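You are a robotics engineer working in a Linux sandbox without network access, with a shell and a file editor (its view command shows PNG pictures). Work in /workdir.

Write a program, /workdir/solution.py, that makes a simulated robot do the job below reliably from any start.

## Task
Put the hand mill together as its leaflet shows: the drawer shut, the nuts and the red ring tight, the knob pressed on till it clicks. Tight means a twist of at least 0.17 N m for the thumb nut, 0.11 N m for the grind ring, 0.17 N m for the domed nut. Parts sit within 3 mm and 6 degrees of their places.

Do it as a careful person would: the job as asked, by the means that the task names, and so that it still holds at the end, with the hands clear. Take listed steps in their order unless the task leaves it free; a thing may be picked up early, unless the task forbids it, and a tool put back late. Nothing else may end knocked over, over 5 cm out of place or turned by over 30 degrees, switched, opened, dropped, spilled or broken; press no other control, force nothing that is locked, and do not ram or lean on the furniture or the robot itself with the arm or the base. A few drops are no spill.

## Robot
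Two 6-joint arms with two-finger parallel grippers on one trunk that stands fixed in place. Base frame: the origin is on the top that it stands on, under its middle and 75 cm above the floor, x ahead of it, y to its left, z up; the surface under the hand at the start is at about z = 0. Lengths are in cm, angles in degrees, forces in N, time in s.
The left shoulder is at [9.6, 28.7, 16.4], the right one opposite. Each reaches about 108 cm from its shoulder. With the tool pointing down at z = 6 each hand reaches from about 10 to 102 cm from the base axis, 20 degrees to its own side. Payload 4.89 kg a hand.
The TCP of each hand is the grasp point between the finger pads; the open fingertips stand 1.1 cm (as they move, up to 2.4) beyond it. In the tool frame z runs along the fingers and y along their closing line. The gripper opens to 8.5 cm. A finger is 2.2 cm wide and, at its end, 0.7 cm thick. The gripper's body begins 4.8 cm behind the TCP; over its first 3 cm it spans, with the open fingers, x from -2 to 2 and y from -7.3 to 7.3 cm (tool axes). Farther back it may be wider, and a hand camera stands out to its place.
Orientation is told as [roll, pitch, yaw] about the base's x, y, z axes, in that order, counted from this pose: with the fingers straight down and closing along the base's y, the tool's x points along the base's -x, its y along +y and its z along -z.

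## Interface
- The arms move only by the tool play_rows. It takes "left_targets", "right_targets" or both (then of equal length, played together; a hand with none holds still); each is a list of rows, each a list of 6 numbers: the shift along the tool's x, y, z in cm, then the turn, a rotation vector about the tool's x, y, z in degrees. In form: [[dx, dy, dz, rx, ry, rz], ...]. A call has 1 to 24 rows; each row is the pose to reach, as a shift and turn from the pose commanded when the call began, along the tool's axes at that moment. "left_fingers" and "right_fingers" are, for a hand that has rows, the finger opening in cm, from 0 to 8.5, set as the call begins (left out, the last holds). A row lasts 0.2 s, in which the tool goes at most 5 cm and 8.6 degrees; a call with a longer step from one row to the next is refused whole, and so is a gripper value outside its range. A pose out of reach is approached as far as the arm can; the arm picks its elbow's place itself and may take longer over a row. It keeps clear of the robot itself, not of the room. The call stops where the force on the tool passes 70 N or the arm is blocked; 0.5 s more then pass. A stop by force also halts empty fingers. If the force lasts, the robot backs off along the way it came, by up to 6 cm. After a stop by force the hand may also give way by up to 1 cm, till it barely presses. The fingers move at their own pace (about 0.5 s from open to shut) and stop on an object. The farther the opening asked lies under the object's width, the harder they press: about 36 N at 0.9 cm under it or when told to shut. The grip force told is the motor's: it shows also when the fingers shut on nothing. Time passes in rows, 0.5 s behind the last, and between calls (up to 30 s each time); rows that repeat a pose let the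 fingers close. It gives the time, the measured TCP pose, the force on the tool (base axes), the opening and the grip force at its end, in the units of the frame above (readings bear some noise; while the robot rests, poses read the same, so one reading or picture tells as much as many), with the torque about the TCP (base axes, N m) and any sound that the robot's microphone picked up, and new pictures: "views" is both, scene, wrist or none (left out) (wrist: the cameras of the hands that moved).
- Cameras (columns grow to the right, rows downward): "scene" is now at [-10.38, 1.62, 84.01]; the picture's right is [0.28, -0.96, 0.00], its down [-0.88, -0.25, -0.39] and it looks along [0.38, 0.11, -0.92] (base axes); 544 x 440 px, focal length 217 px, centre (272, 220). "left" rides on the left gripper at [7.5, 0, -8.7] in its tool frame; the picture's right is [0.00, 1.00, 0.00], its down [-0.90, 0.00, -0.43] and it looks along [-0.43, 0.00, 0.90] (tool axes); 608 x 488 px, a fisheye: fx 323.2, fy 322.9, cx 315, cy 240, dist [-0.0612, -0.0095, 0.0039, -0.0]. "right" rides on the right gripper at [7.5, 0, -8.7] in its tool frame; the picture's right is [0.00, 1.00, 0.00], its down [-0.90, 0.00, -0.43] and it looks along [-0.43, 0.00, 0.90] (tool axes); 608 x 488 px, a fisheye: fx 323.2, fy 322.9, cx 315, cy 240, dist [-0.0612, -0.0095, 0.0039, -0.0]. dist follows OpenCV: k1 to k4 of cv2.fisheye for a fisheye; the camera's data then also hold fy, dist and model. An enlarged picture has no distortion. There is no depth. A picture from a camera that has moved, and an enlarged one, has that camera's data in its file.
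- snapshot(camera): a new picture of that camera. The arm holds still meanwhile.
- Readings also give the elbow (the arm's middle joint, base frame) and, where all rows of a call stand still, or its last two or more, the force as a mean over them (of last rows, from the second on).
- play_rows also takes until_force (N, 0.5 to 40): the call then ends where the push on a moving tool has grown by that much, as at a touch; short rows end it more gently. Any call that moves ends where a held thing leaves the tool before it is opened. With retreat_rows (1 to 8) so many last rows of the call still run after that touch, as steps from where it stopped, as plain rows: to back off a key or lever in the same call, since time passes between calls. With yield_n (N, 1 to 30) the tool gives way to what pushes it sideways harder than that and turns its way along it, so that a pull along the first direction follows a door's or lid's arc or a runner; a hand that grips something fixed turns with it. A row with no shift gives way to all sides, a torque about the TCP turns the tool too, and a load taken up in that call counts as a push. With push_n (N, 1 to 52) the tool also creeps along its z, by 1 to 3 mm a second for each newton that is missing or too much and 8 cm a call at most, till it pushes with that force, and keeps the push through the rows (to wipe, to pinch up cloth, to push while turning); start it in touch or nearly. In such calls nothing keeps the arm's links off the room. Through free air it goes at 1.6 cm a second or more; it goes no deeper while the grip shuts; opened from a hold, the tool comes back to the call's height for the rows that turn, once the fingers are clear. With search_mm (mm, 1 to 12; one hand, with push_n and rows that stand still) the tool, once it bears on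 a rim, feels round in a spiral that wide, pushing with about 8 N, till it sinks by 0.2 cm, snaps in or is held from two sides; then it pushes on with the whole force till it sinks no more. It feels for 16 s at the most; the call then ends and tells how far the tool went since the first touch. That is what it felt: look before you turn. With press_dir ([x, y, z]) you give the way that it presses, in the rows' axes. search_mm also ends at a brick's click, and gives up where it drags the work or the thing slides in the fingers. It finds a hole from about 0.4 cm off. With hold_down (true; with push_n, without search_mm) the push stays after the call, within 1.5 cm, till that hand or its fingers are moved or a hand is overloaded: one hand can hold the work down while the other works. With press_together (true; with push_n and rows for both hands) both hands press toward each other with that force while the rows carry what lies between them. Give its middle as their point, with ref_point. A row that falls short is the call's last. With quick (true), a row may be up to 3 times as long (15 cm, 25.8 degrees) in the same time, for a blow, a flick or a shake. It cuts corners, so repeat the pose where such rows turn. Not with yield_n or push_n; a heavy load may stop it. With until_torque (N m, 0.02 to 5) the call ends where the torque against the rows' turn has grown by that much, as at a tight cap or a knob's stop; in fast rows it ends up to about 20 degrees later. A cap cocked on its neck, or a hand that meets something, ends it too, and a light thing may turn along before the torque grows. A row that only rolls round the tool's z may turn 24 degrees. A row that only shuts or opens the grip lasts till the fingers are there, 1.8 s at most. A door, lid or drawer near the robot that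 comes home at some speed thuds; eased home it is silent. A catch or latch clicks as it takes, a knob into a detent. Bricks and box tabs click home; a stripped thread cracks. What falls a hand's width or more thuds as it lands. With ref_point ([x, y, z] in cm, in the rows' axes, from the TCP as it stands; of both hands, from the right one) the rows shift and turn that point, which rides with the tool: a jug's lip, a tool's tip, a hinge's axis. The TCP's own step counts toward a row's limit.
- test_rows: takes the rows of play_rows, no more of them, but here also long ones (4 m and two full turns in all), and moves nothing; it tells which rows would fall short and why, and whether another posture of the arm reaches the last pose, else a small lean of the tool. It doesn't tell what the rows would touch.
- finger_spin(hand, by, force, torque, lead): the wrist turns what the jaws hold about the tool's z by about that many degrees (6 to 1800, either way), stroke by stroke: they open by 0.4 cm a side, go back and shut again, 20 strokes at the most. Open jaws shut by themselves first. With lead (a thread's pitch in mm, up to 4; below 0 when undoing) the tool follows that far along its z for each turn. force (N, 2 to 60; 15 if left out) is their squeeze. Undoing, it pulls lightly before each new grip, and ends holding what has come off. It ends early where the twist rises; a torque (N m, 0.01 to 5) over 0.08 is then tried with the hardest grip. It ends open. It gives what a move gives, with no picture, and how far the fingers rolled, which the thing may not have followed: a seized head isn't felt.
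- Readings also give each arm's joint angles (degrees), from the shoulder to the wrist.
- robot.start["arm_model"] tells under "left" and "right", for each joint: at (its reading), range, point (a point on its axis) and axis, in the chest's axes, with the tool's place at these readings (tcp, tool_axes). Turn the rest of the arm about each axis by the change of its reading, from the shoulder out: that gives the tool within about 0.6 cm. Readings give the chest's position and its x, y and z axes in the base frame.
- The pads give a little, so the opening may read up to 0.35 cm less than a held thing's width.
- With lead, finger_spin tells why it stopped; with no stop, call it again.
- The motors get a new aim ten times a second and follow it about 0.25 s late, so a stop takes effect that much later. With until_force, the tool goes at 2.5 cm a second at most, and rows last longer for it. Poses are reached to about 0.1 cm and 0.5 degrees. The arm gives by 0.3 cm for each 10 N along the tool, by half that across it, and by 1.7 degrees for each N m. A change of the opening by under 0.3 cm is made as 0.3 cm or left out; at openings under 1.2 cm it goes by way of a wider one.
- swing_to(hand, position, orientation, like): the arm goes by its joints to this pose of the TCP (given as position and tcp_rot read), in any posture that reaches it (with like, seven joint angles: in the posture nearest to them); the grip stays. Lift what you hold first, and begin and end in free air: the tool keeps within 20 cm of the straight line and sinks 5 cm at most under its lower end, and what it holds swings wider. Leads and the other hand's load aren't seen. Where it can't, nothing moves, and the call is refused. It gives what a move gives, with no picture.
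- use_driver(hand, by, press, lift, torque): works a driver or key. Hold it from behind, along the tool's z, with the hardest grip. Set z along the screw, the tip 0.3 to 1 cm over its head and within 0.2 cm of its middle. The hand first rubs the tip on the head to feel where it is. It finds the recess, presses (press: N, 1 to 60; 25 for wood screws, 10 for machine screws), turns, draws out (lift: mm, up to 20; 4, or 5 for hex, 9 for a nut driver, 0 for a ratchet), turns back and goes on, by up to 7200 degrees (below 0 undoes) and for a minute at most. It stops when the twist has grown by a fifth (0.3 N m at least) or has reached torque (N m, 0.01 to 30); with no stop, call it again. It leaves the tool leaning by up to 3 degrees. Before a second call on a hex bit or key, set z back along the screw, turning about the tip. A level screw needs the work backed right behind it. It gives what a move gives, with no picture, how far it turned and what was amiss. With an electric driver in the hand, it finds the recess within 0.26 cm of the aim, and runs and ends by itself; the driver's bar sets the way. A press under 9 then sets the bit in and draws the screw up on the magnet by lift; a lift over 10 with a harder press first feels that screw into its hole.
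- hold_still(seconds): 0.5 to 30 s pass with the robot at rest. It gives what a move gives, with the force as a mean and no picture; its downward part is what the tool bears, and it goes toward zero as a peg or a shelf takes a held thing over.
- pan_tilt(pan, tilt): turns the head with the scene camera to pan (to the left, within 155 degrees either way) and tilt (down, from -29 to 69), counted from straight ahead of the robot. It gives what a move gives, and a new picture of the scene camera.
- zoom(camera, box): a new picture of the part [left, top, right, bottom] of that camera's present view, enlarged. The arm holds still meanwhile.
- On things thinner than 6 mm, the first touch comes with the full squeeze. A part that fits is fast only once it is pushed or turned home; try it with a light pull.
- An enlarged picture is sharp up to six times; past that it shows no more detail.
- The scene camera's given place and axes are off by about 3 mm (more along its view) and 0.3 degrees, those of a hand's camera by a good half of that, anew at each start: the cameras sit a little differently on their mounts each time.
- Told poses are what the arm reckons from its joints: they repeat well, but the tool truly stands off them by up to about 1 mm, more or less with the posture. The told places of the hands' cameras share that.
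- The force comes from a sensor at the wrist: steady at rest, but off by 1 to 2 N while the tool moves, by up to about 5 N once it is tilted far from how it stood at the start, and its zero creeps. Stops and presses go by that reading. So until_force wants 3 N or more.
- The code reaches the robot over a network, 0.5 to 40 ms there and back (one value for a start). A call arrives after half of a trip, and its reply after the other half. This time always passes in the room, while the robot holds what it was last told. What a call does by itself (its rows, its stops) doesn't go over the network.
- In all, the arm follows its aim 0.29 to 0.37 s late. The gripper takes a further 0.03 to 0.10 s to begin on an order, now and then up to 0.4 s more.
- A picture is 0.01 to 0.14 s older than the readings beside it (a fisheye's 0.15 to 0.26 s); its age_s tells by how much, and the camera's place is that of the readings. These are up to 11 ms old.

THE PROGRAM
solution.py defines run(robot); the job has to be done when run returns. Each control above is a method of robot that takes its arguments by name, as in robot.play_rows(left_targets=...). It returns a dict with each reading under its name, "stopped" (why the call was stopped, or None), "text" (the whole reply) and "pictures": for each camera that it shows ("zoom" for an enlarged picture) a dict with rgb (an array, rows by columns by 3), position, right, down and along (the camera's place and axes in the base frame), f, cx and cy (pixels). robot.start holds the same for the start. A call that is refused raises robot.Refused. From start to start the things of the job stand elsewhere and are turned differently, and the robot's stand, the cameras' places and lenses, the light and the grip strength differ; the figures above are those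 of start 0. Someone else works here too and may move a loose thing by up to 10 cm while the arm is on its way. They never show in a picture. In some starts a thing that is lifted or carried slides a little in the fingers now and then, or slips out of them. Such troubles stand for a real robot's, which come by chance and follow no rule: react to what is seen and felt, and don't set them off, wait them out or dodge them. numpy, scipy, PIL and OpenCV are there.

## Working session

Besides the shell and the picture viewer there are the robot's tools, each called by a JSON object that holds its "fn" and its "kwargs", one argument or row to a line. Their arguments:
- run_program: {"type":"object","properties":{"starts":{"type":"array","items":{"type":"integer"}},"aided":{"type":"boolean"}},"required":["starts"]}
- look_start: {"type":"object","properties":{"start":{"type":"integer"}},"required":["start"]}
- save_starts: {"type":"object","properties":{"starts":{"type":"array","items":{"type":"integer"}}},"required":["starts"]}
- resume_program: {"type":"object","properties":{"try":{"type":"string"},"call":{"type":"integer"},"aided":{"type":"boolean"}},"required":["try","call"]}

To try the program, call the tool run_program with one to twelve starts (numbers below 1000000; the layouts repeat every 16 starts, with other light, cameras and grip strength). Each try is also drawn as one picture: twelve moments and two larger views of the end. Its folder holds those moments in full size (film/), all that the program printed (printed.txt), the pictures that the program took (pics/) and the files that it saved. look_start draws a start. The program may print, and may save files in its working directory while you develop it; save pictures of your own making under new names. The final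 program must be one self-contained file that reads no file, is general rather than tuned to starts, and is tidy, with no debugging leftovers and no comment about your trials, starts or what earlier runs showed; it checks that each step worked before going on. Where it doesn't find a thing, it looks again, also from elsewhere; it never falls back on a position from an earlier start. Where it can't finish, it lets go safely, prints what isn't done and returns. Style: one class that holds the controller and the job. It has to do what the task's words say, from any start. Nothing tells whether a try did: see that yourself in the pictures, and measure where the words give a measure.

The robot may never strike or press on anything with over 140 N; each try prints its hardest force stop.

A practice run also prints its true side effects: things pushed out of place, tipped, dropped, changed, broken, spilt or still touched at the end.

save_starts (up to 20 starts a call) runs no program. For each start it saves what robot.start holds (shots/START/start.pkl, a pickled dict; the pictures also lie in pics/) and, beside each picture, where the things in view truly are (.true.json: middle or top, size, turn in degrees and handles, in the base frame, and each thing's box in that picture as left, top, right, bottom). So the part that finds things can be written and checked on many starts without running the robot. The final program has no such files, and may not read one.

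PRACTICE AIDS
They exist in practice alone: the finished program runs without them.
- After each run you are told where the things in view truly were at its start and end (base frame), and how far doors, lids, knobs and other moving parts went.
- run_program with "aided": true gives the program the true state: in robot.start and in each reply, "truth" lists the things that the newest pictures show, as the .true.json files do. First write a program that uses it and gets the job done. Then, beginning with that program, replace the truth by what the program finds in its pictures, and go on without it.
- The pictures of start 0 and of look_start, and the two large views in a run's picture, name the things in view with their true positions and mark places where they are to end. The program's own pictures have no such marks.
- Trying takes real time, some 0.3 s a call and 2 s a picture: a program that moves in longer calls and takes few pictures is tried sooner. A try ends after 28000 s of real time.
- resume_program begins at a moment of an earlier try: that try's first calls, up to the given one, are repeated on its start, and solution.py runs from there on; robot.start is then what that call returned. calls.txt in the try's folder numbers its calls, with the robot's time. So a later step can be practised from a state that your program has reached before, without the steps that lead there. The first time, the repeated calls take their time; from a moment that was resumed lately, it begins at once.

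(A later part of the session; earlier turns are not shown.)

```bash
        """Does a step, recovering from what goes wrong and trying again. Returns the last trouble if it never works."""
        trouble = None
        for _ in range(5):
            try:
                if trouble:
                    self.recover()
                step(*arguments)
                return None
            except (RuntimeError, self.robot.Refused) as error:
                trouble = error
                print(f"trying again: {trouble}")
        return trouble

    def build(self):
        steps = [("find the workplace", self.find_workplace), ("find the parts", self.search_table),
                 ("make room", self.place_case), ("put the drawer in", self.insert_drawer), ("shut the drawer", self.shut_drawer),
                 *((f"put the {name} in", self.put_on, name) for name in ("spindle", "cone", "burr", "hopper", "bridge")),
                 *((f"screw the {name} tight", self.fasten, name) for name in ("first nut", "second nut", "ring")),
                 *((f"put the {name} on", self.put_on, name) for name in ("spring", "collar")),
                 ("put the crank on", self.fit_crank), ("screw the domed nut tight", self.fasten_dome),
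                 ("press the knob on", self.press_knob), ("set the crank along the bridge", self.turn_crank),
                 ("see that the drawer is shut", self.shut_drawer)]
        for number, (_, *step) in enumerate(steps):
            if self.skip(number, steps[number][0]): continue
            if trouble := self.attempt(*step):
                print(f"Stopped because {trouble}. Not done: {'; '.join(step[0] for step in steps[number:])}.")
                self.attempt(self.recover)
                break
        else:
            print("The hand mill is put together.")
        for hand in HANDS:
            self.attempt(self.park, hand)
E
python - <<'E'
exec(open('/workdir/dev/ed.py').read())
sub('src/05_things.py','DRAWER_SHUT = frame((0, -0.28, FLOOR))\n','DRAWER_SHUT = frame((0, -0.28, FLOOR))\nDRAWER_LANE = np.vstack([grid_round((0, -12.35), 4.5, 0.75), [(0, -17.8, 0), (0, -18.7, 0)]])\n')
sub('dev/tail.py','    def save(self','''    first = 0; last = 99
    def skip(self, number, what):
        if not self.first <= number <= self.last: return True
        self.save(str(number)); self.say("STEP", number, what)
    def save(self''')
sub('dev/tail.py','if k not in ("robot", "now", "truth")}','if k not in ("robot", "now", "truth", "first", "last", "t0")}; state["lens"] = {k: Record(**{**vars(v), "layers": {}}) for k, v in self.lens.items()}')
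sub('dev/tail.py','; self.say("SAVED", tag)','')
E
cat > dev/t18.py <<'E'
exec("".join(open(f).read() for f in sorted(__import__('glob').glob('/workdir/src/[0-8]*.py')))+open('/workdir/dev/tail.py').read())
from mock import Mock
for s in [int(x) for x in sys.argv[2:]][int(sys.argv[1])::2] or range(int(sys.argv[1]),16,2):
    m=Mock(globals(),s); b=Dev(m); b.seed(s); b.trace=lambda *a:None; log=[]; b.say=lambda *a:log.append(" ".join(map(str,a)).strip()); t0=time.time()
    for t in json.load(open(f'/workdir/dev/truth/{s}.json')):
        k=KIND.get(t['name'])
        if k and t['tilt']>3 and k!='collar':
            n=min((x for x in b.things.values() if x.kind==k),key=lambda x:np.linalg.norm(x.pose[:3,3]-t['centre'])); n.pose=resting(k,t['tilt']*X,t['yaw'],(*t['centre'][:2],t['foot_top_z'][0]))
    for h in HANDS: b.park(h)
    case=b.things['case']; ok=b.suits(case.pose); out=f"L{s} {show(case.pose)} {'ok' if ok else log[-1]}"; log.clear()
    if not ok:
        for k,pose in enumerate(itertools.islice(b.case_spots(),30)):
            plan=b.plan(case,pose[None],0)
            if plan and b.suits(pose): out+=f" -> {k} {show(pose)} {plan.hand} {plan.grip.cost:.1f}"; break
        else: out+=" NO SPOT"
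        out+=f" {[l[12:] for l in log]}"
    print(out,"crank",b.crank_yaw,f"{time.time()-t0:.0f}s",flush=True)
E
timeout 550 dev/two.sh dev/t18.py
```

```text
L0 [32.00 9.60 0.00 y-90.0 t0.0] ok crank 45 26s
L2 [26.70 14.50 0.00 y97.0 t0.0] ok crank -45 23s
L4 [44.30 16.20 0.00 y-72.0 t0.0] no room for drawer or cage -> 0 [41.77 16.00 0.00 y-87.0 t0.0] left 0.0 [] crank -45 27s
L6 [35.00 10.20 0.00 y-78.0 t0.0] ok crank 45 18s
L8 [35.40 8.80 0.00 y70.0 t0.0] no room for drawer or cage -> 0 [33.63 6.70 0.00 y175.0 t0.0] right 0.0 [] crank 45 26s
L10 [37.80 11.30 0.00 y-168.0 t0.0] ok crank 45 20s
Traceback (most recent call last):
  File "/workdir/dev/t18.py", line 10, in <module>
    case=b.things['case']; ok=b.suits(case.pose); out=f"L{s} {show(case.pose)} {'ok' if ok else log[-1]}"; log.clear()
                                                                                                ~~~^^^^
IndexError: list index out of range
L1 [32.40 13.80 0.00 y-85.0 t0.0] ok crank 45 23s
L3 [39.40 17.40 0.00 y149.0 t0.0] ok crank 45 20s
L5 [35.20 12.70 0.00 y23.0 t0.0] no room for drawer or cage NO SPOT ['drawer or cage', 'drawer or cage', 'drawer or cage', 'drawer or cage', 'drawer or cage', 'drawer or cage', 'drawer or cage', 'drawer or cage', 'drawer or cage', 'drawer or cage', 'drawer or cage', 'drawer or cage', 'drawer or cage', 'drawer or cage', 'drawer or cage', 'drawer or cage', 'drawer or cage', 'drawer or cage', 'drawer or cage', 'drawer or cage', 'drawer or cage', 'drawer or cage'] crank 0 220s
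Traceback (most recent call last):
  File "/workdir/dev/t18.py", line 10, in <module>
    case=b.things['case']; ok=b.suits(case.pose); out=f"L{s} {show(case.pose)} {'ok' if ok else log[-1]}"; log.clear()
                                                                                                ~~~^^^^
IndexError: list index out of range
```

```bash
cd /workdir && wc -l src/*.py dev/tail.py && cat src/00_head.py src/03_arm.py
```

```text
   247 src/00_head.py
   116 src/03_arm.py
   174 src/05_things.py
   177 src/10_robot.py
   219 src/20_fit.py
   155 src/25_find.py
   120 src/30_survey.py
   142 src/40_grip.py
   201 src/50_mount.py
   213 src/55_screw.py
   117 src/60_job.py
    85 dev/tail.py
  1966 total
"""Assembles the hand mill: drawer, spindle, burrs, hopper, bridge, nuts, ring, spring, collar, crank, knob.

Every thing is modelled as a few convex solids. The same solids are matched to the edges in the
pictures, tell what hides what, and keep the arms clear. Lengths are in cm, angles in degrees.
"""
import functools
import itertools
from types import SimpleNamespace as Record

import cv2
import numpy as np
from scipy.spatial import ConvexHull, cKDTree
from scipy.spatial.transform import Rotation

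X, Y, Z = np.eye(3)
HANDS = ("left", "right")
inverse = np.linalg.inv


# ------------------------------------------------------------------ poses and cameras
def unit(v):
    v = np.asarray(v, float)
    return v / (np.linalg.norm(v, axis=-1, keepdims=True) + 1e-12)


def dot(a, b):
    return (a * b).sum(-1)


def frame(place=(0, 0, 0), turn=(0, 0, 0)):
    """A 4 x 4 pose from a place and a rotation vector or matrix."""
    pose = np.eye(4)
    pose[:3, 3] = place
    pose[:3, :3] = turn if np.ndim(turn) == 2 else Rotation.from_rotvec(turn, degrees=True).as_matrix()
    return pose


def carry(pose, points):
    return np.asarray(points, float) @ pose[:3, :3].T + pose[:3, 3]


def shifted(pose, by):
    return frame(by) @ pose


def turned(pose, turn, about):
    return frame(about, turn) @ frame(-np.asarray(about, float)) @ pose


def turn_of(pose):
    return Rotation.from_matrix(pose[:3, :3]).as_rotvec(degrees=True)


def between(start, end, share):
    step = inverse(start) @ end
    return start @ frame(share * step[:3, 3], share * turn_of(step))


def gap(one, two):
    """How far two poses are apart, in cm and in degrees."""
    step = inverse(one) @ two
    return np.linalg.norm(step[:3, 3]), np.linalg.norm(turn_of(step))


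def line(start, end, step=4.0, turn=7.0):
    count = int(np.divide(gap(start, end), (step, turn)).max()) + 1
    return np.array([between(start, end, (k + 1) / count) for k in range(count)])


def yaw_of(pose):
    return np.degrees(np.arctan2(pose[1, 0], pose[0, 0]))


def flat(pose, height=0.0):
    """The pose set level at this height."""
    return frame((*pose[:2, 3], height), yaw_of(pose) * Z)


def angle(a, b):
    return np.degrees(np.arccos(np.clip(dot(unit(a), unit(b)), -1, 1)))


def wrap(degrees, period=360):
    return (degrees + period / 2) % period - period / 2


def heading(degrees):
    a = np.radians(degrees)
    return np.stack([np.cos(a), np.sin(a), np.zeros_like(a)], -1)


def hand_pose(place, yaw, lean=0.0):
    """The tool pointing down, its camera behind it as seen along yaw, leant about the closing line."""
    return frame(place, yaw * Z) @ frame(turn=(180 + lean) * Y)


def project(view, points):
    q = (points - view.pose[:3, 3]) @ view.pose[:3, :3]
    if view.dist is None:
        gain = 1 / np.maximum(q[..., 2], 1e-3)
    else:
        r = np.hypot(q[..., 0], q[..., 1]) + 1e-9
        t = np.arctan2(r, q[..., 2])
        gain = t * np.polyval([*view.dist[::-1], 1], np.minimum(t, 1.3) ** 2) / r
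    return view.centre + view.f * q[..., :2] * gain[..., None]


def sight(view, pixels):
    """Unit rays through these pixels."""
    xy = (np.asarray(pixels, float) - view.centre) / view.f
    r = np.linalg.norm(xy, axis=-1, keepdims=True) + 1e-9
    t = np.arctan(r)
    for _ in range(0 if view.dist is None else 8):
        t = r / np.polyval([*view.dist[::-1], 1], np.minimum(t, 1.3) ** 2)
    return np.concatenate([xy / r * np.sin(t), np.cos(t)], -1) @ view.pose[:3, :3].T


def at_height(view, pixels, z):
    rays, eye = sight(view, pixels), view.pose[:3, 3]
    return eye + rays * ((z - eye[2]) / np.minimum(rays[..., 2:], -1e-3))


def sample(image, pixels):
    pixels = np.asarray(pixels - 0.5, np.float32)
    return cv2.remap(image, pixels[..., 0], pixels[..., 1], cv2.INTER_LINEAR, borderMode=cv2.BORDER_REPLICATE)


def grid_round(middle, span, step):
    """Points on the table within the span of the middle, along x and y."""
    xs, ys = (m + np.arange(-(s // step), s // step + 1) * step for m, s in zip(middle, np.broadcast_to(span, 2)))
    return np.stack(np.meshgrid(xs, ys, [0]), -1).reshape(-1, 3)


def ramp(value, low, high):
    return np.clip((value - low) / (high - low), 0, 1)


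# ------------------------------------------------------------------ solids
def solid(paint, corners, edges, skin, cloud, pose=np.eye(4)):
    """Edge rows: point, step along the edge, normals of both faces, sharp. Skin rows: point, normal, area.
    The cloud covers the surface densely."""
    def posed(rows):
        rows = np.array(rows, float)
        vectors = rows[:, :-1].reshape(len(rows), -1, 3) @ pose[:3, :3].T
        vectors[:, 0] += pose[:3, 3]
        return np.column_stack([vectors.reshape(len(rows), -1), rows[:, -1]])
    corners = carry(pose, corners)
    planes = np.unique(ConvexHull(corners).equations.round(6), axis=0)
    return Record(paint=paint, corners=corners, planes=planes, edges=posed(edges), skin=posed(skin),
                  cloud=carry(pose, cloud))


def spread(low, high, step):
    count = max(1, int(abs(high - low) / step + 0.7))
    return low + (np.arange(count) + 0.5) / count * (high - low), (high - low) / count


def lathe(paint, profile, bores=(0, 0), at=(0, 0, 0), turn=(0, 0, 0)):
    """A convex turned solid. profile: (z, radius) upward; bores: the hole's radius below and above."""
    count = 48
    out, mid = heading(np.arange(count) * 360 / count), heading((np.arange(count) + 0.5) * 360 / count)
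    along = np.cross(Z, out) * 2 * np.pi / count
    slopes = [-Z[[0, 2]]] + [unit([b[0] - a[0], a[1] - b[1]]) for a, b in itertools.pairwise(profile)] + [Z[[0, 2]]]
    edges, skin = [], []

    def rows(*columns):
        return list(np.column_stack([np.broadcast_to(c, (count, np.shape(c)[-1])) for c in columns]))
    for (z, r), (a, b) in zip(profile, itertools.pairwise(slopes)):
        edges += rows(out * r + z * Z, along * r, out * a[0] + a[1] * Z, out * b[0] + b[1] * Z, [a @ b < 0.85])
    for ((z0, r0), (z1, r1)), n in zip(itertools.pairwise(profile), slopes[1:]):
        parts, step = spread(0, 1, 0.2 / np.hypot(z1 - z0, r1 - r0))
        for s in parts:
            r, z = r0 + s * (r1 - r0), z0 + s * (z1 - z0)
            rise = (out * (r1 - r0) + (z1 - z0) * Z) * step
            edges += rows(out * r + z * Z, rise, mid * n[0] + n[1] * Z, np.roll(mid, 1, 0) * n[0] + n[1] * Z, [0])
            skin += rows(out * r + z * Z, out * n[0] + n[1] * Z, [np.linalg.norm(rise[0]) * r * np.pi / 6])[::4]
    for (z, r), bore, n in zip((profile[0], profile[-1]), bores, (-Z, Z)):
        if bore:
            edges += rows(out * bore + z * Z, along * bore, n, n, [1])
        radii, step = spread(bore, r, 0.35)
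        for radius in radii:
            skin += rows(out * radius + z * Z, n, [step * radius * np.pi / 6])[::4]
    corners = np.vstack([out[::3] * r + z * Z for z, r in profile])
    return solid(paint, corners, edges, skin, [row[:3] for row in edges + skin], frame(at, turn))


def block(paint, xs, ys, zs, holes=()):
    """A box; holes: (x, y, radius) of bores along z."""
    spans, axes = np.array([xs, ys, zs], float), np.eye(3)
    step = max(0.2, np.ptp(spans, axis=1).max() / 30)
    edges, skin = [], []
    for i, j, k in ((0, 1, 2), (1, 2, 0), (2, 0, 1)):
        places, length = spread(*spans[i], step)
        for a, b in itertools.product((0, 1), repeat=2):
            start = spans[j, a] * axes[j] + spans[k, b] * axes[k]
            edges += [[*(start + s * axes[i]), *(length * axes[i]), *((2 * a - 1) * axes[j]),
                       *((2 * b - 1) * axes[k]), 1] for s in places]
        (us, du), (vs, dv) = spread(*spans[j], 2.5 * step), spread(*spans[k], 2.5 * step)
        for a, u, v in itertools.product((0, 1), us, vs):
            point = spans[i, a] * axes[i] + u * axes[j] + v * axes[k]
            if all(np.hypot(point[0] - x, point[1] - y) > r for x, y, r in holes):
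                skin.append([*point, *((2 * a - 1) * axes[i]), du * dv])
    for (x, y, r), z, out in itertools.product(holes, (0, 1), heading(np.arange(0, 360, 10))):
        edges.append([*(r * out + [x, y, zs[z]]), *(np.cross(Z, out) * r * np.pi / 18), *np.tile((2 * z - 1) * Z, 2), 1])
    grid = np.stack(np.meshgrid(*(np.linspace(a, b, int((b - a) / np.clip(0.3, step / 2, step)) + 2) for a, b in spans)), -1)
    cloud = grid[((grid == spans[:, 0]) | (grid == spans[:, 1])).any(-1)]
    for x, y, r in holes:
        cloud = cloud[np.hypot(cloud[:, 0] - x, cloud[:, 1] - y) > r]
    return solid(paint, list(itertools.product(*spans)), edges, skin, cloud)


def shape(*solids):
    corners = np.vstack([s.corners for s in solids])
    middle = (corners.min(0) + corners.max(0)) / 2
    return Record(solids=solids, corners=corners, middle=middle, size=np.linalg.norm(corners - middle, axis=1).max(),
                  planes=np.vstack([s.planes for s in solids]), edges=np.vstack([s.edges for s in solids]),
                  firsts=np.cumsum([0] + [len(s.planes) for s in solids[:-1]]),
                  skin=np.vstack([s.skin for s in solids]), cloud=np.vstack([s.cloud for s in solids]),
                  paints=np.concatenate([[s.paint] * len(s.skin) for s in solids]))


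def thinned(points, count):
    """So many of the points, spread evenly, and how far the others lie from them at most."""
    picks, gaps = [], np.full(len(points), np.inf)
    while len(picks) < count:
        picks.append(points[gaps.argmax()])
        gaps = np.minimum(gaps, np.linalg.norm(points - picks[-1], axis=1))
    return np.array(picks), gaps.max()


def distance(form, pose, points):
    """How far the points are outside the shape, at least; below 0 inside it."""
    local = (points - pose[:3, 3]) @ pose[:3, :3]
    return np.maximum.reduceat(local @ form.planes[:, :3].T + form.planes[:, 3], form.firsts, axis=-1).min(-1)


def hidden(form, pose, points, eye, margin=-0.015):
    """Which of the points the shape, grown by the margin, hides from the eye."""
    normals, offsets = form.planes[:, :3] @ pose[:3, :3].T, form.planes[:, 3] - margin
    near = (points - pose[:3, 3]) @ normals.T + offsets
    far = (eye - pose[:3, 3]) @ normals.T + offsets
    crossing = near / (near - far + 1e-12)
    enter = np.where(near > 0, np.where(far < 0, crossing, 2), 0)
    leave = np.where((near <= 0) & (far > 0), crossing, 1)
    return (np.maximum.reduceat(enter, form.firsts, axis=1) < np.minimum.reduceat(leave, form.firsts, axis=1)).any(1)


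# ------------------------------------------------------------------ the arms, as balls
# The figures are those of the right arm; the left one is its mirror image.
SHOULDER = np.array([6.0, -42.0, 16.4])
UPPER_ARM, FOREARM, WRIST_SIDE, WRIST_OUT, HAND_LENGTH = 42.5, 39.2, 13.4, 10.0, 24.2
JOINT_RANGE = np.array([[-60, -80, 12, -60, 18, -170], [150, 100, 158, 265, 162, 170]])
SHOULDER_BALLS, UPPER_BALLS = 14, 22
MIRROR = {"left": np.array([1, -1, 1, 1]), "right": np.ones(4)}
HAND_CAMERA = frame((7.535, 0, -8.705), -25.5 * Y) @ frame(turn=90 * Z)


def joints_for(hand, poses):
    """The joint angles for these tool poses, elbow up; not a number where there are none."""
    poses = np.asarray(poses) * np.outer(MIRROR[hand], MIRROR[hand])
    x, z = poses[..., :3, 0], poses[..., :3, 2]
    wrist = poses[..., :3, 3] - HAND_LENGTH * z - SHOULDER
    with np.errstate(invalid="ignore"):
        pan = np.arctan2(wrist[..., 1], wrist[..., 0]) - np.arcsin(WRIST_SIDE / np.hypot(wrist[..., 0], wrist[..., 1]))
        ahead, side = heading(np.degrees(pan)), heading(np.degrees(pan) + 90)
        out = unit(np.cross(z, side))
        end = wrist - WRIST_OUT * out
        far, high = dot(end, ahead), end[..., 2]
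        elbow = np.arccos((far ** 2 + high ** 2 - UPPER_ARM ** 2 - FOREARM ** 2) / (2 * UPPER_ARM * FOREARM))
        lift = np.arctan2(far, high) - np.arctan2(FOREARM * np.sin(elbow), UPPER_ARM + FOREARM * np.cos(elbow))
        bend = (lift + elbow + np.arctan2(out[..., 2], dot(out, ahead)) + 1.3) % (2 * np.pi) - 1.3
        roll = np.arctan2(dot(np.cross(x, out), z), -dot(x, out))
        joints = np.degrees(np.stack([pan, lift, elbow, bend, np.arccos(dot(z, side)), roll], -1))
    inside = ((joints > JOINT_RANGE[0]) & (joints < JOINT_RANGE[1])).all(-1, keepdims=True)
    return np.where(inside, joints, np.nan)


def arm_at(hand, joints):
    """The tool poses at these joint angles, and the arm's balls (x, y, z, radius)."""
    pan, lift, elbow, bend, nod, roll = np.radians(np.moveaxis(joints, -1, 0))[..., None]
    ahead, side = heading(joints[..., 0]), heading(joints[..., 0] + 90)
    upper, lower, out = (np.sin(a) * ahead + np.cos(a) * Z for a in (lift, lift + elbow, lift + elbow - bend + np.pi / 2))
    z = np.sin(nod) * np.cross(side, out) + np.cos(nod) * side
    x = -np.cos(roll) * out - np.sin(roll) * np.cross(z, out)
    knee = SHOULDER + UPPER_ARM * upper
    end = knee + FOREARM * lower
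    wrist = end + WRIST_SIDE * side + WRIST_OUT * out
    poses = np.zeros((*z.shape[:-1], 4, 4))
    poses[..., :3, :], poses[..., 3, 3] = np.stack([x, np.cross(z, x), z, wrist + HAND_LENGTH * z], -1), 1
    limbs = ((SHOULDER + 0 * side, side, 0, 16.5, 6.2), (SHOULDER + 13.8 * side, upper, 3, UPPER_ARM, 5.6),
             (knee, side, 0, 16.5, 6.4), (knee + 0.7 * side, lower, 3, FOREARM, 4.6), (end, side, -2, 13, 4.4),
             (wrist, out, -12.5, 0, 4.4), (wrist, z, -2.5, 9, 4.2))
    balls = [np.concatenate([start + s * way, np.full_like(pan, radius)], -1) for start, way, low, high, radius in limbs
             for s in np.linspace(low, high, int((high - low) / 3) + 2)]
    return poses * np.outer(MIRROR[hand], MIRROR[hand]), np.stack(balls, -2) * MIRROR[hand]


def looking_at(target, far, yaw, lean):
    """The tool's pose that has the target so far off in the middle of its camera's view."""
    return hand_pose(target, yaw, lean) @ frame(-carry(HAND_CAMERA, far * unit([0, -0.08, 1])))


def fingertip(opening):
    """How far the fingertips stand beyond the TCP at this opening."""
    return np.sqrt(5.714 ** 2 - (opening / 2 - 0.49) ** 2) - 3.2045


def row_of_balls(start, end, radius, xs=(0,)):
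    count = int(np.linalg.norm(np.subtract(end, start)) / radius) + 2
    return [[x, y, z, radius] for x in xs for y, z in np.linspace(start, end, count)]


@functools.cache
def gripper_balls(opening):
    pad, tip = opening / 2, fingertip(opening)
    knuckle = np.interp(opening, (0, 4, 8.5), (5.7, 6.3, 6.45)), np.interp(opening, (0, 4, 8.5), (-6.8, -7.9, -9.3))
    half = np.array(
        row_of_balls((pad + 0.35, tip - 0.35), (pad + 0.35, tip - 3.7), 0.35, (-0.75, -0.25, 0.25, 0.75))
        + row_of_balls((pad + 0.8, tip - 1.3), (pad + 0.8, tip - 4.3), 0.65, (-0.3, 0.3))
        + row_of_balls((pad + 0.8, tip - 4.3), (pad + 2.65, tip - 5.2), 0.7, (-0.7, 0.7))
        + row_of_balls((pad + 2.65, tip - 5.2), knuckle, 0.7, (-0.7, 0.7))
        + row_of_balls((pad + 0.8, tip - 4.5), (1.3, -8), 0.7, (-1.3, 0, 1.3))
        + row_of_balls(knuckle, (3, -8.5), 0.8)
        + row_of_balls((0.6, -6), (2.6, -9), 1.2, (-0.9, 0.9)))
    body = (row_of_balls((0, -11.3), (0, -14), 3.9) + row_of_balls((-0.7, -8.7), (0.7, -8.7), 1.4, (-4.1,))
            + row_of_balls((0, -10.6), (0, -11), 1.9, (-3.8, 4.3, 6.1)) + row_of_balls((0, -9.7), (0, -10.6), 1.9, (8.1,)))
    return np.vstack([half, half * [1, -1, 1, 1], body])


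def placed(poses, balls):
    centres = np.einsum("...ij,nj->...ni", poses[..., :3, :3], balls[:, :3]) + poses[..., None, :3, 3]
    return np.concatenate([centres, np.broadcast_to(balls[:, 3:], (*centres.shape[:-1], 1))], -1)


def apart(balls, others):
    """The least gap between two sets of balls, for each posture."""
    steps = balls[..., :, None, :3] - others[..., None, :, :3]
    return (np.sqrt(dot(steps, steps)) - balls[..., :, None, 3] - others[..., None, :, 3]).min((-1, -2))


def covers(balls, points, eye, margin):
    """For each point and ball: whether the ball, grown by the margin, lies between the point and the eye."""
    rays, centres = points - eye, balls[:, :3] - eye
    lengths = np.linalg.norm(rays, axis=1, keepdims=True)
    along = rays @ centres.T / lengths
    nearest = np.clip(along, 0, lengths)
    return dot(centres, centres) - nearest * (2 * along - nearest) < (balls[:, 3] + margin) ** 2


def behind(balls, points, eye, margin):
    return covers(balls, points, eye, margin).any(1)


def strain(joints):
    """How awkward these postures are."""
    return (((joints - JOINT_RANGE.mean(0)) / np.ptp(JOINT_RANGE, axis=0) * 2) ** 4).sum(-1) * 0.6


OTHER = {"left": "right", "right": "left"}
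BASES = np.array([[6, y, z, r] for y in (-42, 42) for z, r in ((2, 7.7), (8, 6.2), (14, 6.2), (19, 6.2))])
MAST = np.array([[x, 0, z, 4.6 if z < 18 else 3.6] for x, z in np.linspace((1, 1), (-13, 81), 21)])
```

```bash
cd /workdir && cat src/05_things.py
```

```text
# ------------------------------------------------------------------ the things
# Each part's origin is the middle of its underside. The case opens toward its -y, its posts stand on its x axis.
POST, CRANK_ARM, BOARD_TOP = 5.3, 7.5, 1.4
FLOOR, BUSHING, DECK, POST_TOP, POST_TIP, SPINDLE_TIP = 0.98, 6.4, 7.2, 11.8, 13.72, 18.2
SPINDLE_STAND = frame((8.0, 5.5, 0.4))
SHAPES = {
    "case": shape(
        block("walnut", (-6.4, 6.4), (-6.4, 6.4), (0, FLOOR)),
        block("walnut", (-5.4, -4.63), (-5.4, 5.4), (FLOOR, 6.2)),
        block("walnut", (4.63, 5.4), (-5.4, 5.4), (FLOOR, 6.2)),
        block("walnut", (-4.63, 4.63), (4.63, 5.4), (FLOOR, 6.2)),
        block("walnut", (-4.63, 4.63), (-5.4, -4.63), (4.9, 6.2)),
        block("walnut", (-6.4, 6.4), (-6.4, 6.4), (6.2, DECK), [(0, 0, 2.24)]),
        *(lathe("brass", [(DECK, 0.6), (POST_TOP, 0.6)], at=(x, 0, 0)) for x in (-POST, POST)),
        *(lathe("steel", [(POST_TOP, 0.29), (13.6, 0.29), (POST_TIP, 0.2)], at=(x, 0, 0)) for x in (-POST, POST))),
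    "drawer": shape(
        block("beech", (-4.13, 4.13), (-4.27, 4.5), (0, 0.42)),
        block("beech", (-4.51, -4.13), (-4.27, 4.85), (0, 3.42)),
        block("beech", (4.13, 4.51), (-4.27, 4.85), (0, 3.42)),
        block("beech", (-4.13, 4.13), (4.5, 4.85), (0, 3.42)),
        block("beech", (-4.51, 4.51), (-4.85, -4.27), (0, 3.78)),
        lathe("brass", [(4.85, 0.24), (5.9, 0.24)], at=(0, 0, 2.02), turn=90 * X),
        lathe("brass", [(5.9, 0.79), (6.65, 0.79)], at=(0, 0, 2.02), turn=90 * X)),
    "spindle": shape(
        lathe("steel", [(0, 0.42), (0.1, 0.5), (1.0, 0.5)]),
        lathe("steel", [(1.0, 0.8), (1.2, 0.8)]),
        lathe("steel", [(1.2, 0.5), (10.9, 0.5)]),
        block("steel", (-0.35, 0.35), (-0.35, 0.35), (10.9, 11.6)),
        lathe("steel", [(11.6, 0.29), (12.65, 0.29), (12.8, 0.2)])),
    "cone": shape(lathe("ivory", [(0, 1.37), (0.86, 1.29), (1.8, 0.86)], (0.62, 0.53))),
    "burr": shape(lathe("black", [(0, 2.08), (1.8, 2.08)], (1.585, 1.69))),
    "hopper": shape(
        lathe("copper", [(0, 2.45), (1.0, 2.45)], (2.15, 0)),
        lathe("copper", [(1.0, 2.4), (3.2, 3.88), (4.2, 3.88)], (0, 3.7))),
    "bridge": shape(
        block("black", (-6.3, 6.3), (-1.2, 1.2), (0, 0.79), [(-POST, 0, 0.355), (POST, 0, 0.355), (0, 0, 0.53)]),
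        lathe("steel", [(0.79, 0.825), (1.8, 0.825)], (0, 0.53))),
    "nut": shape(
        lathe("brass", [(0, 0.7), (0.42, 0.7)], (0.39, 0)),
        lathe("brass", [(0.42, 1.06), (1.4, 1.06)], (0, 0.33))),
    "ring": shape(lathe("red", [(0, 1.675), (1.4, 1.675)], (1.01, 0.55))),
    "spring": shape(lathe("steel", [(0, 0.74), (1.2, 0.74)], (0.6, 0.6))),
    "collar": shape(lathe("white", [(0, 1.1), (0.82, 1.1)], (0.55, 0.55))),
    "crank": shape(
        lathe("black", [(0, 1.0), (0.78, 1.0)]),
        block("black", (0.8, 7.0), (-0.58, 0.58), (0, 0.78)),
        lathe("black", [(0, 0.8), (0.78, 0.8)], at=(CRANK_ARM, 0, 0)),
        lathe("steel", [(0.78, 0.3), (2.1, 0.3), (2.2, 0.22)], at=(CRANK_ARM, 0, 0)),
        block("black", (-0.374, 0.374), (-0.374, 0.374), (0, 0.78))),
    "dome": shape(
        lathe("steel", [(0, 0.7), (0.47, 0.7)], (0.39, 0)),
        lathe("steel", [(0.47, 1.17), (1.32, 1.17), (1.55, 0.75), (1.7, 0.25)])),
    "knob": shape(lathe("walnut", [(0, 0.9), (1.5, 1.32), (2.45, 1.36), (2.8, 0.9), (3.0, 0.3)], (0.38, 0))),
    "board": shape(
        block("beech", (-10.75, 10.75), (-8.5, 8.5), (0, BOARD_TOP)),
        *(lathe("beech", [(BOARD_TOP, r), (2.1, r)], at=(x, y, 0))
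          for x, y, r in ((-2.7, 5.5, 0.45), (2.7, 5.5, 0.42), (-8.05, -6.0, 0.28)))),
    "leaflet": shape(block("paper", (-15.25, 15.25), (-21, 21), (0, 0.1))),
}
# Where the fingers hold a round part: the height, and the width there.
BANDS = {"spindle": (9.3, 1.0), "cone": (0.45, 2.75), "burr": (0.9, 4.2), "hopper": (3.7, 7.8), "nut": (0.9, 2.2),
         "ring": (0.7, 3.4), "spring": (0.6, 1.5), "collar": (0.42, 2.2), "dome": (0.9, 2.35), "knob": (2.0, 2.75)}
# The parts in the leaflet's order: where each sits along the case's x, the height of its seat, how far above
# the seat it may come to rest when it is put on, and the height of the tip or hole that it has to find.
PLACES = {"spindle": (0, 5.4, 0, BUSHING), "cone": (0, 6.6, 0.5, SPINDLE_TIP), "burr": (0, 6.6, 0.1, SPINDLE_TIP),
          "hopper": (0, 7.6, 0, SPINDLE_TIP), "bridge": (0, POST_TOP, 0, SPINDLE_TIP),
          "first nut": (POST, 12.6, 0.6, POST_TIP), "second nut": (-POST, 12.6, 0.6, POST_TIP),
          "ring": (0, 12.7, 0.4, SPINDLE_TIP), "spring": (0, 14.1, 0, SPINDLE_TIP), "collar": (0, 15.25, 0, SPINDLE_TIP),
          "crank": (0, 16.25, 0.05, SPINDLE_TIP), "dome": (0, 17.0, 0.6, SPINDLE_TIP), "knob": (CRANK_ARM, 17.0, 0, 18.4)}
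DRAWER_SHUT = frame((0, -0.28, FLOOR))
DRAWER_LANE = np.vstack([grid_round((0, -12.35), 4.5, 0.75), [(0, -17.8, 0), (0, -18.7, 0)]])
# The pitch of each thread, and the twist in N m that counts as tight.
THREADS = {"nut": (0.1, 0.17), "ring": (0.15, 0.11), "dome": (0.1, 0.17)}
REVERSIBLE = ("spring", "collar")
# The parts in the order of search, the most striking first, with the agreement of edges to be expected of each.
CLARITY = {"spindle": 0.5, "drawer": 1.6, "hopper": 1.5, "ring": 1.0, "bridge": 0.9, "crank": 0.7, "burr": 1.3, "knob": 0.55,
           "first nut": 0.7, "second nut": 0.7, "collar": 1.2, "cone": 0.9, "dome": 0.55, "spring": 0.75}

# Colours against the table's: the logs of red / green, green / blue and brightness, then how much each varies.
PAINTS = {"walnut": (0.35, 0.27, -0.7, 0.09, 0.1, 0.6), "beech": (0.25, 0.4, -0.1, 0.08, 0.1, 0.5),
          "brass": (0.26, 0.9, -0.3, 0.14, 0.3, 0.8), "red": (0.9, 0.06, -0.4, 0.28, 0.16, 0.7),
          "copper": (0.55, 0.42, -0.7, 0.18, 0.22, 1.0), "paper": (0.03, 0.05, 0.7, 0.09, 0.1, 0.35),
          "ivory": (0.05, 0.1, 0.2, 0.08, 0.09, 0.4), "white": (0.03, 0.04, 0.55, 0.08, 0.08, 0.35),
          "steel": (0.02, 0.03, 0.1, 0.14, 0.18, 0.7), "black": (0.02, 0, -1.1, 0.12, 0.12, 0.55)}


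def tilts_of(kind):
    """The ways a thing may lie, as rotation vectors, the usual one first."""
    tilts = {"leaflet": [-60 * Y], "spindle": [90 * X], "bridge": np.outer((0, 90, 165), X),
             "crank": [0 * X, 90 * X, -90 * X, 180 * unit([1, 0, 0.09])]}
    return [tuple(tilt) for tilt in tilts.get(kind, np.outer((0, 180, 40, 75, 100, 140) if kind in BANDS else [0], X))]


def resting(kind, tilt, yaw=0, place=(0, 0, 0)):
    """The pose with this tilt and yaw in which a thing lies on the place."""
    form, pose = SHAPES[kind], frame(turn=yaw * Z) @ frame(turn=tilt)
    return shifted(pose, np.subtract(place, [*carry(pose, form.middle)[:2], carry(pose, form.corners)[:, 2].min()]))


@functools.cache
def probes_of(kind, tilt):
    """Where to test colours: points of the skin with their normals and paints, then points just round the thing."""
    form, pose = SHAPES[kind], resting(kind, tilt)
    points, normals = carry(pose, form.skin[:, :3]), form.skin[:, 3:6] @ pose[:3, :3].T
    weights = form.skin[:, 6] * (normals[:, 2] > -0.7) * (distance(form, pose, points + 0.05 * normals) > 0)
    for paint in set(form.paints):
        weights[form.paints == paint] /= weights[form.paints == paint].sum() ** 0.3
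    random = np.random.default_rng(0)
    picks = random.choice(len(points), 70, p=weights / weights.sum())
    cloud, away = carry(pose, form.cloud), min(0.9 + 0.06 * form.size, 1.5)
    halo = random.choice(cloud, 4000) + away * heading(random.uniform(0, 360, 4000))
    halo = halo[np.argsort(-cKDTree(cloud[:, :2]).query(halo[:, :2])[0])[:40]]
    paints = [list(PAINTS).index(paint) for paint in [*form.paints[picks], *form.paints[[0] * len(halo)]]]
    return Record(points=np.vstack([points[picks], halo]) @ pose[:3, :3] + inverse(pose)[:3, 3],
                  normals=np.vstack([form.skin[picks, 3:6], np.tile(pose[2, :3], (len(halo), 1))]),
                  paints=np.array(paints), on=np.arange(len(paints)) < len(picks))


def kind_of(name):
    return name.split()[-1]


def new_thing(name, pose):
    """grip: its pose in the tool's axes while it is held; fitted: whether it sits on the mill."""
    return Record(name=name, kind=kind_of(name), form=SHAPES[kind_of(name)], pose=pose, grip=None, fitted=False)


def tilt_of(pose):
    return angle(pose[:3, 2], Z)


def tidied(kind, pose):
    """The same pose of a round part, with its x axis level and, if it is alike at both ends, its z axis upward."""
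    if kind not in BANDS:
        return pose
    axis, middle = pose[:3, 2] * (-1 if kind in REVERSIBLE and pose[2, 2] < 0 else 1), SHAPES[kind].middle
    across = unit(np.cross(Z, axis) + 1e-9 * X)
    return frame(carry(pose, middle), np.column_stack([across, np.cross(axis, across), axis])) @ frame(-middle)


@functools.cache
def load_balls(kind):
    points, radius = thinned(SHAPES[kind].cloud, 70)
    return np.column_stack([points, np.full(len(points), radius / 2)])


def likenesses(kind):
    """The turns that leave a part as it was."""
    turns = [frame(turn=yaw * Z) for yaw in range(0, 360, 15 if kind in BANDS else 180 if kind == "bridge" else 360)]
    return np.array(turns)


@functools.cache
def grips_of(kind):
    """The ways to hold a part, the surest first: the point between the pads, the tool's pose, the width."""
    if kind in BANDS:
        height, width = BANDS[kind]
        spots = [((0, 0, z), 0, width, 0) for z in ((height, 6.5) if kind == "spindle" else [height])]
    elif kind == "case":
        spots = [((x, 0, 10.2), yaw, 1.18, 0.3 * (yaw % 180 != 90)) for x in (-POST, POST) for yaw in range(0, 360, 45)]
    elif kind == "drawer":
        spots = [((x, -2.8, 2.8), yaw, 0.38, 0) for x in (-4.32, 4.32) for yaw in (90, 270)]
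    else:
        xs, width = ((0, 2.9, -2.9), 2.4) if kind == "bridge" else ((2.6, 4.0, 5.2), 1.16)
        spots = [((x, 0, 0.4), yaw, width, 0.1 * abs(x - xs[0])) for x in xs for yaw in (0, 180)]
    grips = []
    for (point, yaw, width, cost), lean, depth, aside in itertools.product(
            spots, range(-180, 180, 15), (1.3, 0.9, 0.65, 0.45, 0.2, 0.05), (0, -0.55, 0.55)):
        if lean % 180 or not aside:
            grips.append(Record(point=np.array(point), width=width, lean=lean, cost=cost + 1.3 - depth + 0.5 * abs(aside),
                                pose=hand_pose(point, yaw, lean) @ frame((-aside, 0, depth - fingertip(width)))))
    return grips
```

```bash
cd /workdir && cat src/10_robot.py
```

```text
class MillBuilder:
    """The controller of both arms, and the job."""

    def __init__(self, robot):
        self.robot, self.now = robot, robot.start
        self.aim = {hand: self.tool(hand) for hand in HANDS}
        self.load = dict.fromkeys(HANDS)
        self.mount = {camera: np.eye(4) for camera in (*HANDS, "scene")}
        self.grey = {camera: np.full(3, 105.0) for camera in self.mount}
        self.lens = {camera: self.view_of(camera, shot) for camera, shot in robot.start["pictures"].items()}
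        self.rest = {hand: min(self.joints(hand)[0], 0) for hand in HANDS}
        self.way_out = dict.fromkeys(HANDS)
        self.things, self.last_seen = {}, {}
        self.walls, self.right_edge = np.zeros((0, 3)), np.inf
        self.crank_yaw, self.heard = 0, ""

    # ---------------------------------------------------------------- readings and plain moves
    def call(self, control, **arguments):
        reply = getattr(self.robot, control)(**arguments)
        self.heard += "".join(row for row in reply["text"].splitlines() if row.startswith("heard"))
        if "left_position" in reply:
            self.now = reply
        return reply

    def tool(self, hand):
        turn = Rotation.from_euler("xyz", self.now[hand + "_tcp_rot"], degrees=True).as_matrix()
        return frame(self.now[hand + "_position"], turn * [-1, 1, -1])

    def joints(self, hand):
        return np.delete(self.now[hand + "_joint angles"], 2)

    def opening(self, hand):
        return float(np.clip(self.now[hand + "_opening"], 0, 8.5))

    def force(self, hand):
        return np.array(self.now[hand + "_ft_force"])

    def play(self, hand, poses, fingers=None, **options):
        """Takes the tool through the poses. Returns why it stopped early, or None."""
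        if fingers is not None:
            options[hand + "_fingers"] = float(np.clip(fingers, 0, 8.5))
        for first in range(0, len(poses), 24):
            steps = inverse(self.aim[hand]) @ np.array(poses[first:first + 24])
            rows = [[*map(float, step[:3, 3]), *map(float, turn_of(step))] for step in steps]
            stopped = self.call("play_rows", **{hand + "_targets": rows}, **options)["stopped"]
            goal, there = self.aim[hand] @ steps[-1], self.tool(hand)
            arrived = not stopped and "push_n" not in options and np.less(gap(goal, there), (0.5, 2)).all()
            self.aim[hand] = between(there, goal, 0.7) if arrived else there
            if stopped:
                return stopped
        return None

    def glide(self, hand, goal, step=4.0, **options):
        return self.play(hand, [*line(self.aim[hand], goal, step), goal], **options)

    def nudge(self, hand, by, step=4.0, **options):
        return self.glide(hand, shifted(self.aim[hand], by), step, **options)

    def set_fingers(self, hand, opening):
        self.play(hand, [self.aim[hand]] * 3, opening)

    # ---------------------------------------------------------------- keeping clear
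    def body(self, hand):
        """The balls of an arm as it stands."""
        gripper = placed(self.tool(hand), gripper_balls(round(self.opening(hand), 1)))
        return np.vstack([gripper, arm_at(hand, self.joints(hand))[1]])

    def obstacles(self, without=()):
        clouds = [carry(thing.pose, thing.form.cloud) for name, thing in self.things.items()
                  if name not in without and thing.grip is None]
        return cKDTree(np.vstack([self.walls, *clouds]), balanced_tree=False, compact_nodes=False)

    def room(self, hand, joints, opening, obstacles, load=None, other=None):
        """How much room the hand, its arm and its load have at these joint angles, 2.5 cm at the most."""
        room, valid = np.full(len(joints), -9.0), np.isfinite(joints).all(-1)
        if not valid.any():
            return room
        poses, arm = arm_at(hand, joints[valid])
        gripper = gripper_balls(round(opening, 1))
        gripper = gripper + np.outer(0.05 * np.maximum(-gripper[:, 2] - 2, 0), [0, 0, 0, 1])
        if load is not None:
            gripper = np.vstack([gripper, load])
        small, large = placed(poses, gripper[gripper[:, 3] < 1.3]), placed(poses, gripper[gripper[:, 3] >= 1.3])
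        rooms = [np.full(len(poses), 2.5)]
        for balls in (small, large, arm + [0, 0, 0, 0.5]):
            near = obstacles.query(balls[..., :3], distance_upper_bound=balls[..., 3].max() + 2.5)[0]
            rooms.append((np.minimum(near, balls[..., 2]) - balls[..., 3]).min(1))
        hand_balls = np.concatenate([small[:, ::5], large[:, ::2]], 1)
        moving = np.concatenate([hand_balls, arm[:, SHOULDER_BALLS:]], 1)
        beside = BASES if other is None else np.vstack([BASES, other[other[:, 3] > 0.5][::2]])
        rooms += [apart(moving, MAST) + 1.0, apart(moving, beside) - 2.4, apart(hand_balls, arm[:, :UPPER_BALLS]) - 2.2]
        room[valid] = np.min(rooms, 0)
        return room

    def carried(self, hand):
        """The balls of what the hand holds, in the tool's axes."""
        thing = self.load[hand]
        return None if thing is None else placed(thing.grip, load_balls(thing.kind))

    def route(self, hand, goal, opening):
        """Joint angles that lead to the goal: straight up, across, straight down. None if no way is clear."""
        obstacles, other, load = self.obstacles(), self.body(OTHER[hand]), self.carried(hand)
        marks = np.array([[0, 0, 0, 0], [7, 0, -9, 0], [0, 6, -6, 0]])

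        def room_on(way):
            return self.room(hand, way, opening, obstacles, load, other)

        def allowed(way, ends, growth):
            """The room to ask for on the way: what there is at its ends, and more with the distance from them."""
            places = placed(arm_at(hand, np.vstack([way, *(end[0] for end in ends)]))[0], marks)
            return np.min([room - 0.1 + growth * np.linalg.norm(places[:-2] - place, axis=-1).max(1)
                           for (_, room), place in zip(ends, places[-2:])], 0)
        shafts = []
        for pose in (self.aim[hand], goal):
            way = joints_for(hand, [shifted(pose, up * Z) for up in np.arange(0, 36, 1.5)])
            room = room_on(way)
            shafts.append(list(itertools.takewhile(lambda stop: stop[1] > max(min(room[0], 0.15) - 0.12, -8), zip(way, room))))
        stops = [[k for k in (0, 2, 5, 9, 14, 20) if k < len(shaft)] for shaft in shafts]
        bends = np.vstack([np.zeros(6), np.outer((1, 2), (8, -14, 6, -8, 0, 0)),
                           np.random.default_rng(0).normal((-5, -10, -5, 0, 0, 0), (18, 12, 15, 15, 10, 25), (30, 6))])
        options = []
        for i, j, k in itertools.product(*stops, range(len(bends))):
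            first, last = shafts[0][i][0], shafts[1][j][0]
            middle = (first + last) / 2 + bends[k]
            if np.less(JOINT_RANGE[0], middle).all() and np.less(middle, JOINT_RANGE[1]).all():
                options.append((2 * (i + j) + 2 * k + np.abs([first - middle, last - middle]).max(1).sum(), i, j, middle))
        best, lowest = None, np.inf
        for tried, (cost, i, j, middle) in enumerate(sorted(options, key=lambda option: option[0])):
            if cost >= lowest or (best is not None and tried > 60):
                break
            tops = shafts[0][i], shafts[1][j]
            way = np.vstack([np.linspace(a, b, int(np.abs(a - b).max() / 2.5) + 2)
                             for a, b in itertools.pairwise([tops[0][0], middle, tops[1][0]])])
            least = np.minimum(allowed(way, tops, 0.15), 0.8)
            if (room_on(way[2::5]) > least[2::5]).all() and ((room := room_on(way)) > least).all():
                cost += 40 * max((np.minimum(allowed(way, (shafts[0][0], shafts[1][0]), 0.1), 2.5) - room).max(), 0)
                if cost < lowest:
                    rise, fall = ([joints for joints, _ in shaft[:k + 1]] for shaft, k in zip(shafts, (i, j)))
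                    best, lowest = np.vstack([rise, way, fall[::-1]]), cost
        return best

    def travel(self, hand, goal, fingers=None, needed=True):
        """Goes to the goal through free air. Unless it is needed, it may return False for want of a way."""
        way = self.route(hand, goal, max(fingers or 0, self.opening(hand)))
        if way is None:
            if needed:
                raise RuntimeError(f"the {hand} hand has no clear way")
            return False
        poses, rows = arm_at(hand, way)[0], [self.aim[hand]]
        for pose, following in itertools.pairwise(poses):
            if np.greater(gap(rows[-1], following), (4.5, 7)).any():
                rows += list(line(rows[-1], pose, 4.5))
        rows += [*line(rows[-1], goal, 2.5), goal]
        self.way_out[hand] = None
        stopped = self.play(hand, rows[1:], fingers)
        if stopped or np.greater(gap(self.tool(hand), goal), (1, 4)).any():
            raise RuntimeError(f"the {hand} hand did not arrive: {stopped}")
        self.way_out[hand] = goal[:3, 3]
        return True

    def back_out(self, hand):
        """Goes straight back to where the hand's last travel ended."""
        if self.way_out[hand] is not None:
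            self.nudge(hand, self.way_out[hand] - self.aim[hand][:3, 3], 1.2)

    def parked(self, hand):
        """The tool's pose and the arm's balls when it is drawn back, high and to its own side."""
        pose, arm = arm_at(hand, np.array([self.rest[hand], -10, 84, 74, 90, self.rest[hand]]))
        return pose, np.vstack([placed(pose, gripper_balls(8.5)), arm])

    def is_parked(self, hand):
        return gap(self.tool(hand), self.parked(hand)[0])[0] < 3

    def park(self, hand):
        if not self.is_parked(hand):
            self.travel(hand, self.parked(hand)[0])
```

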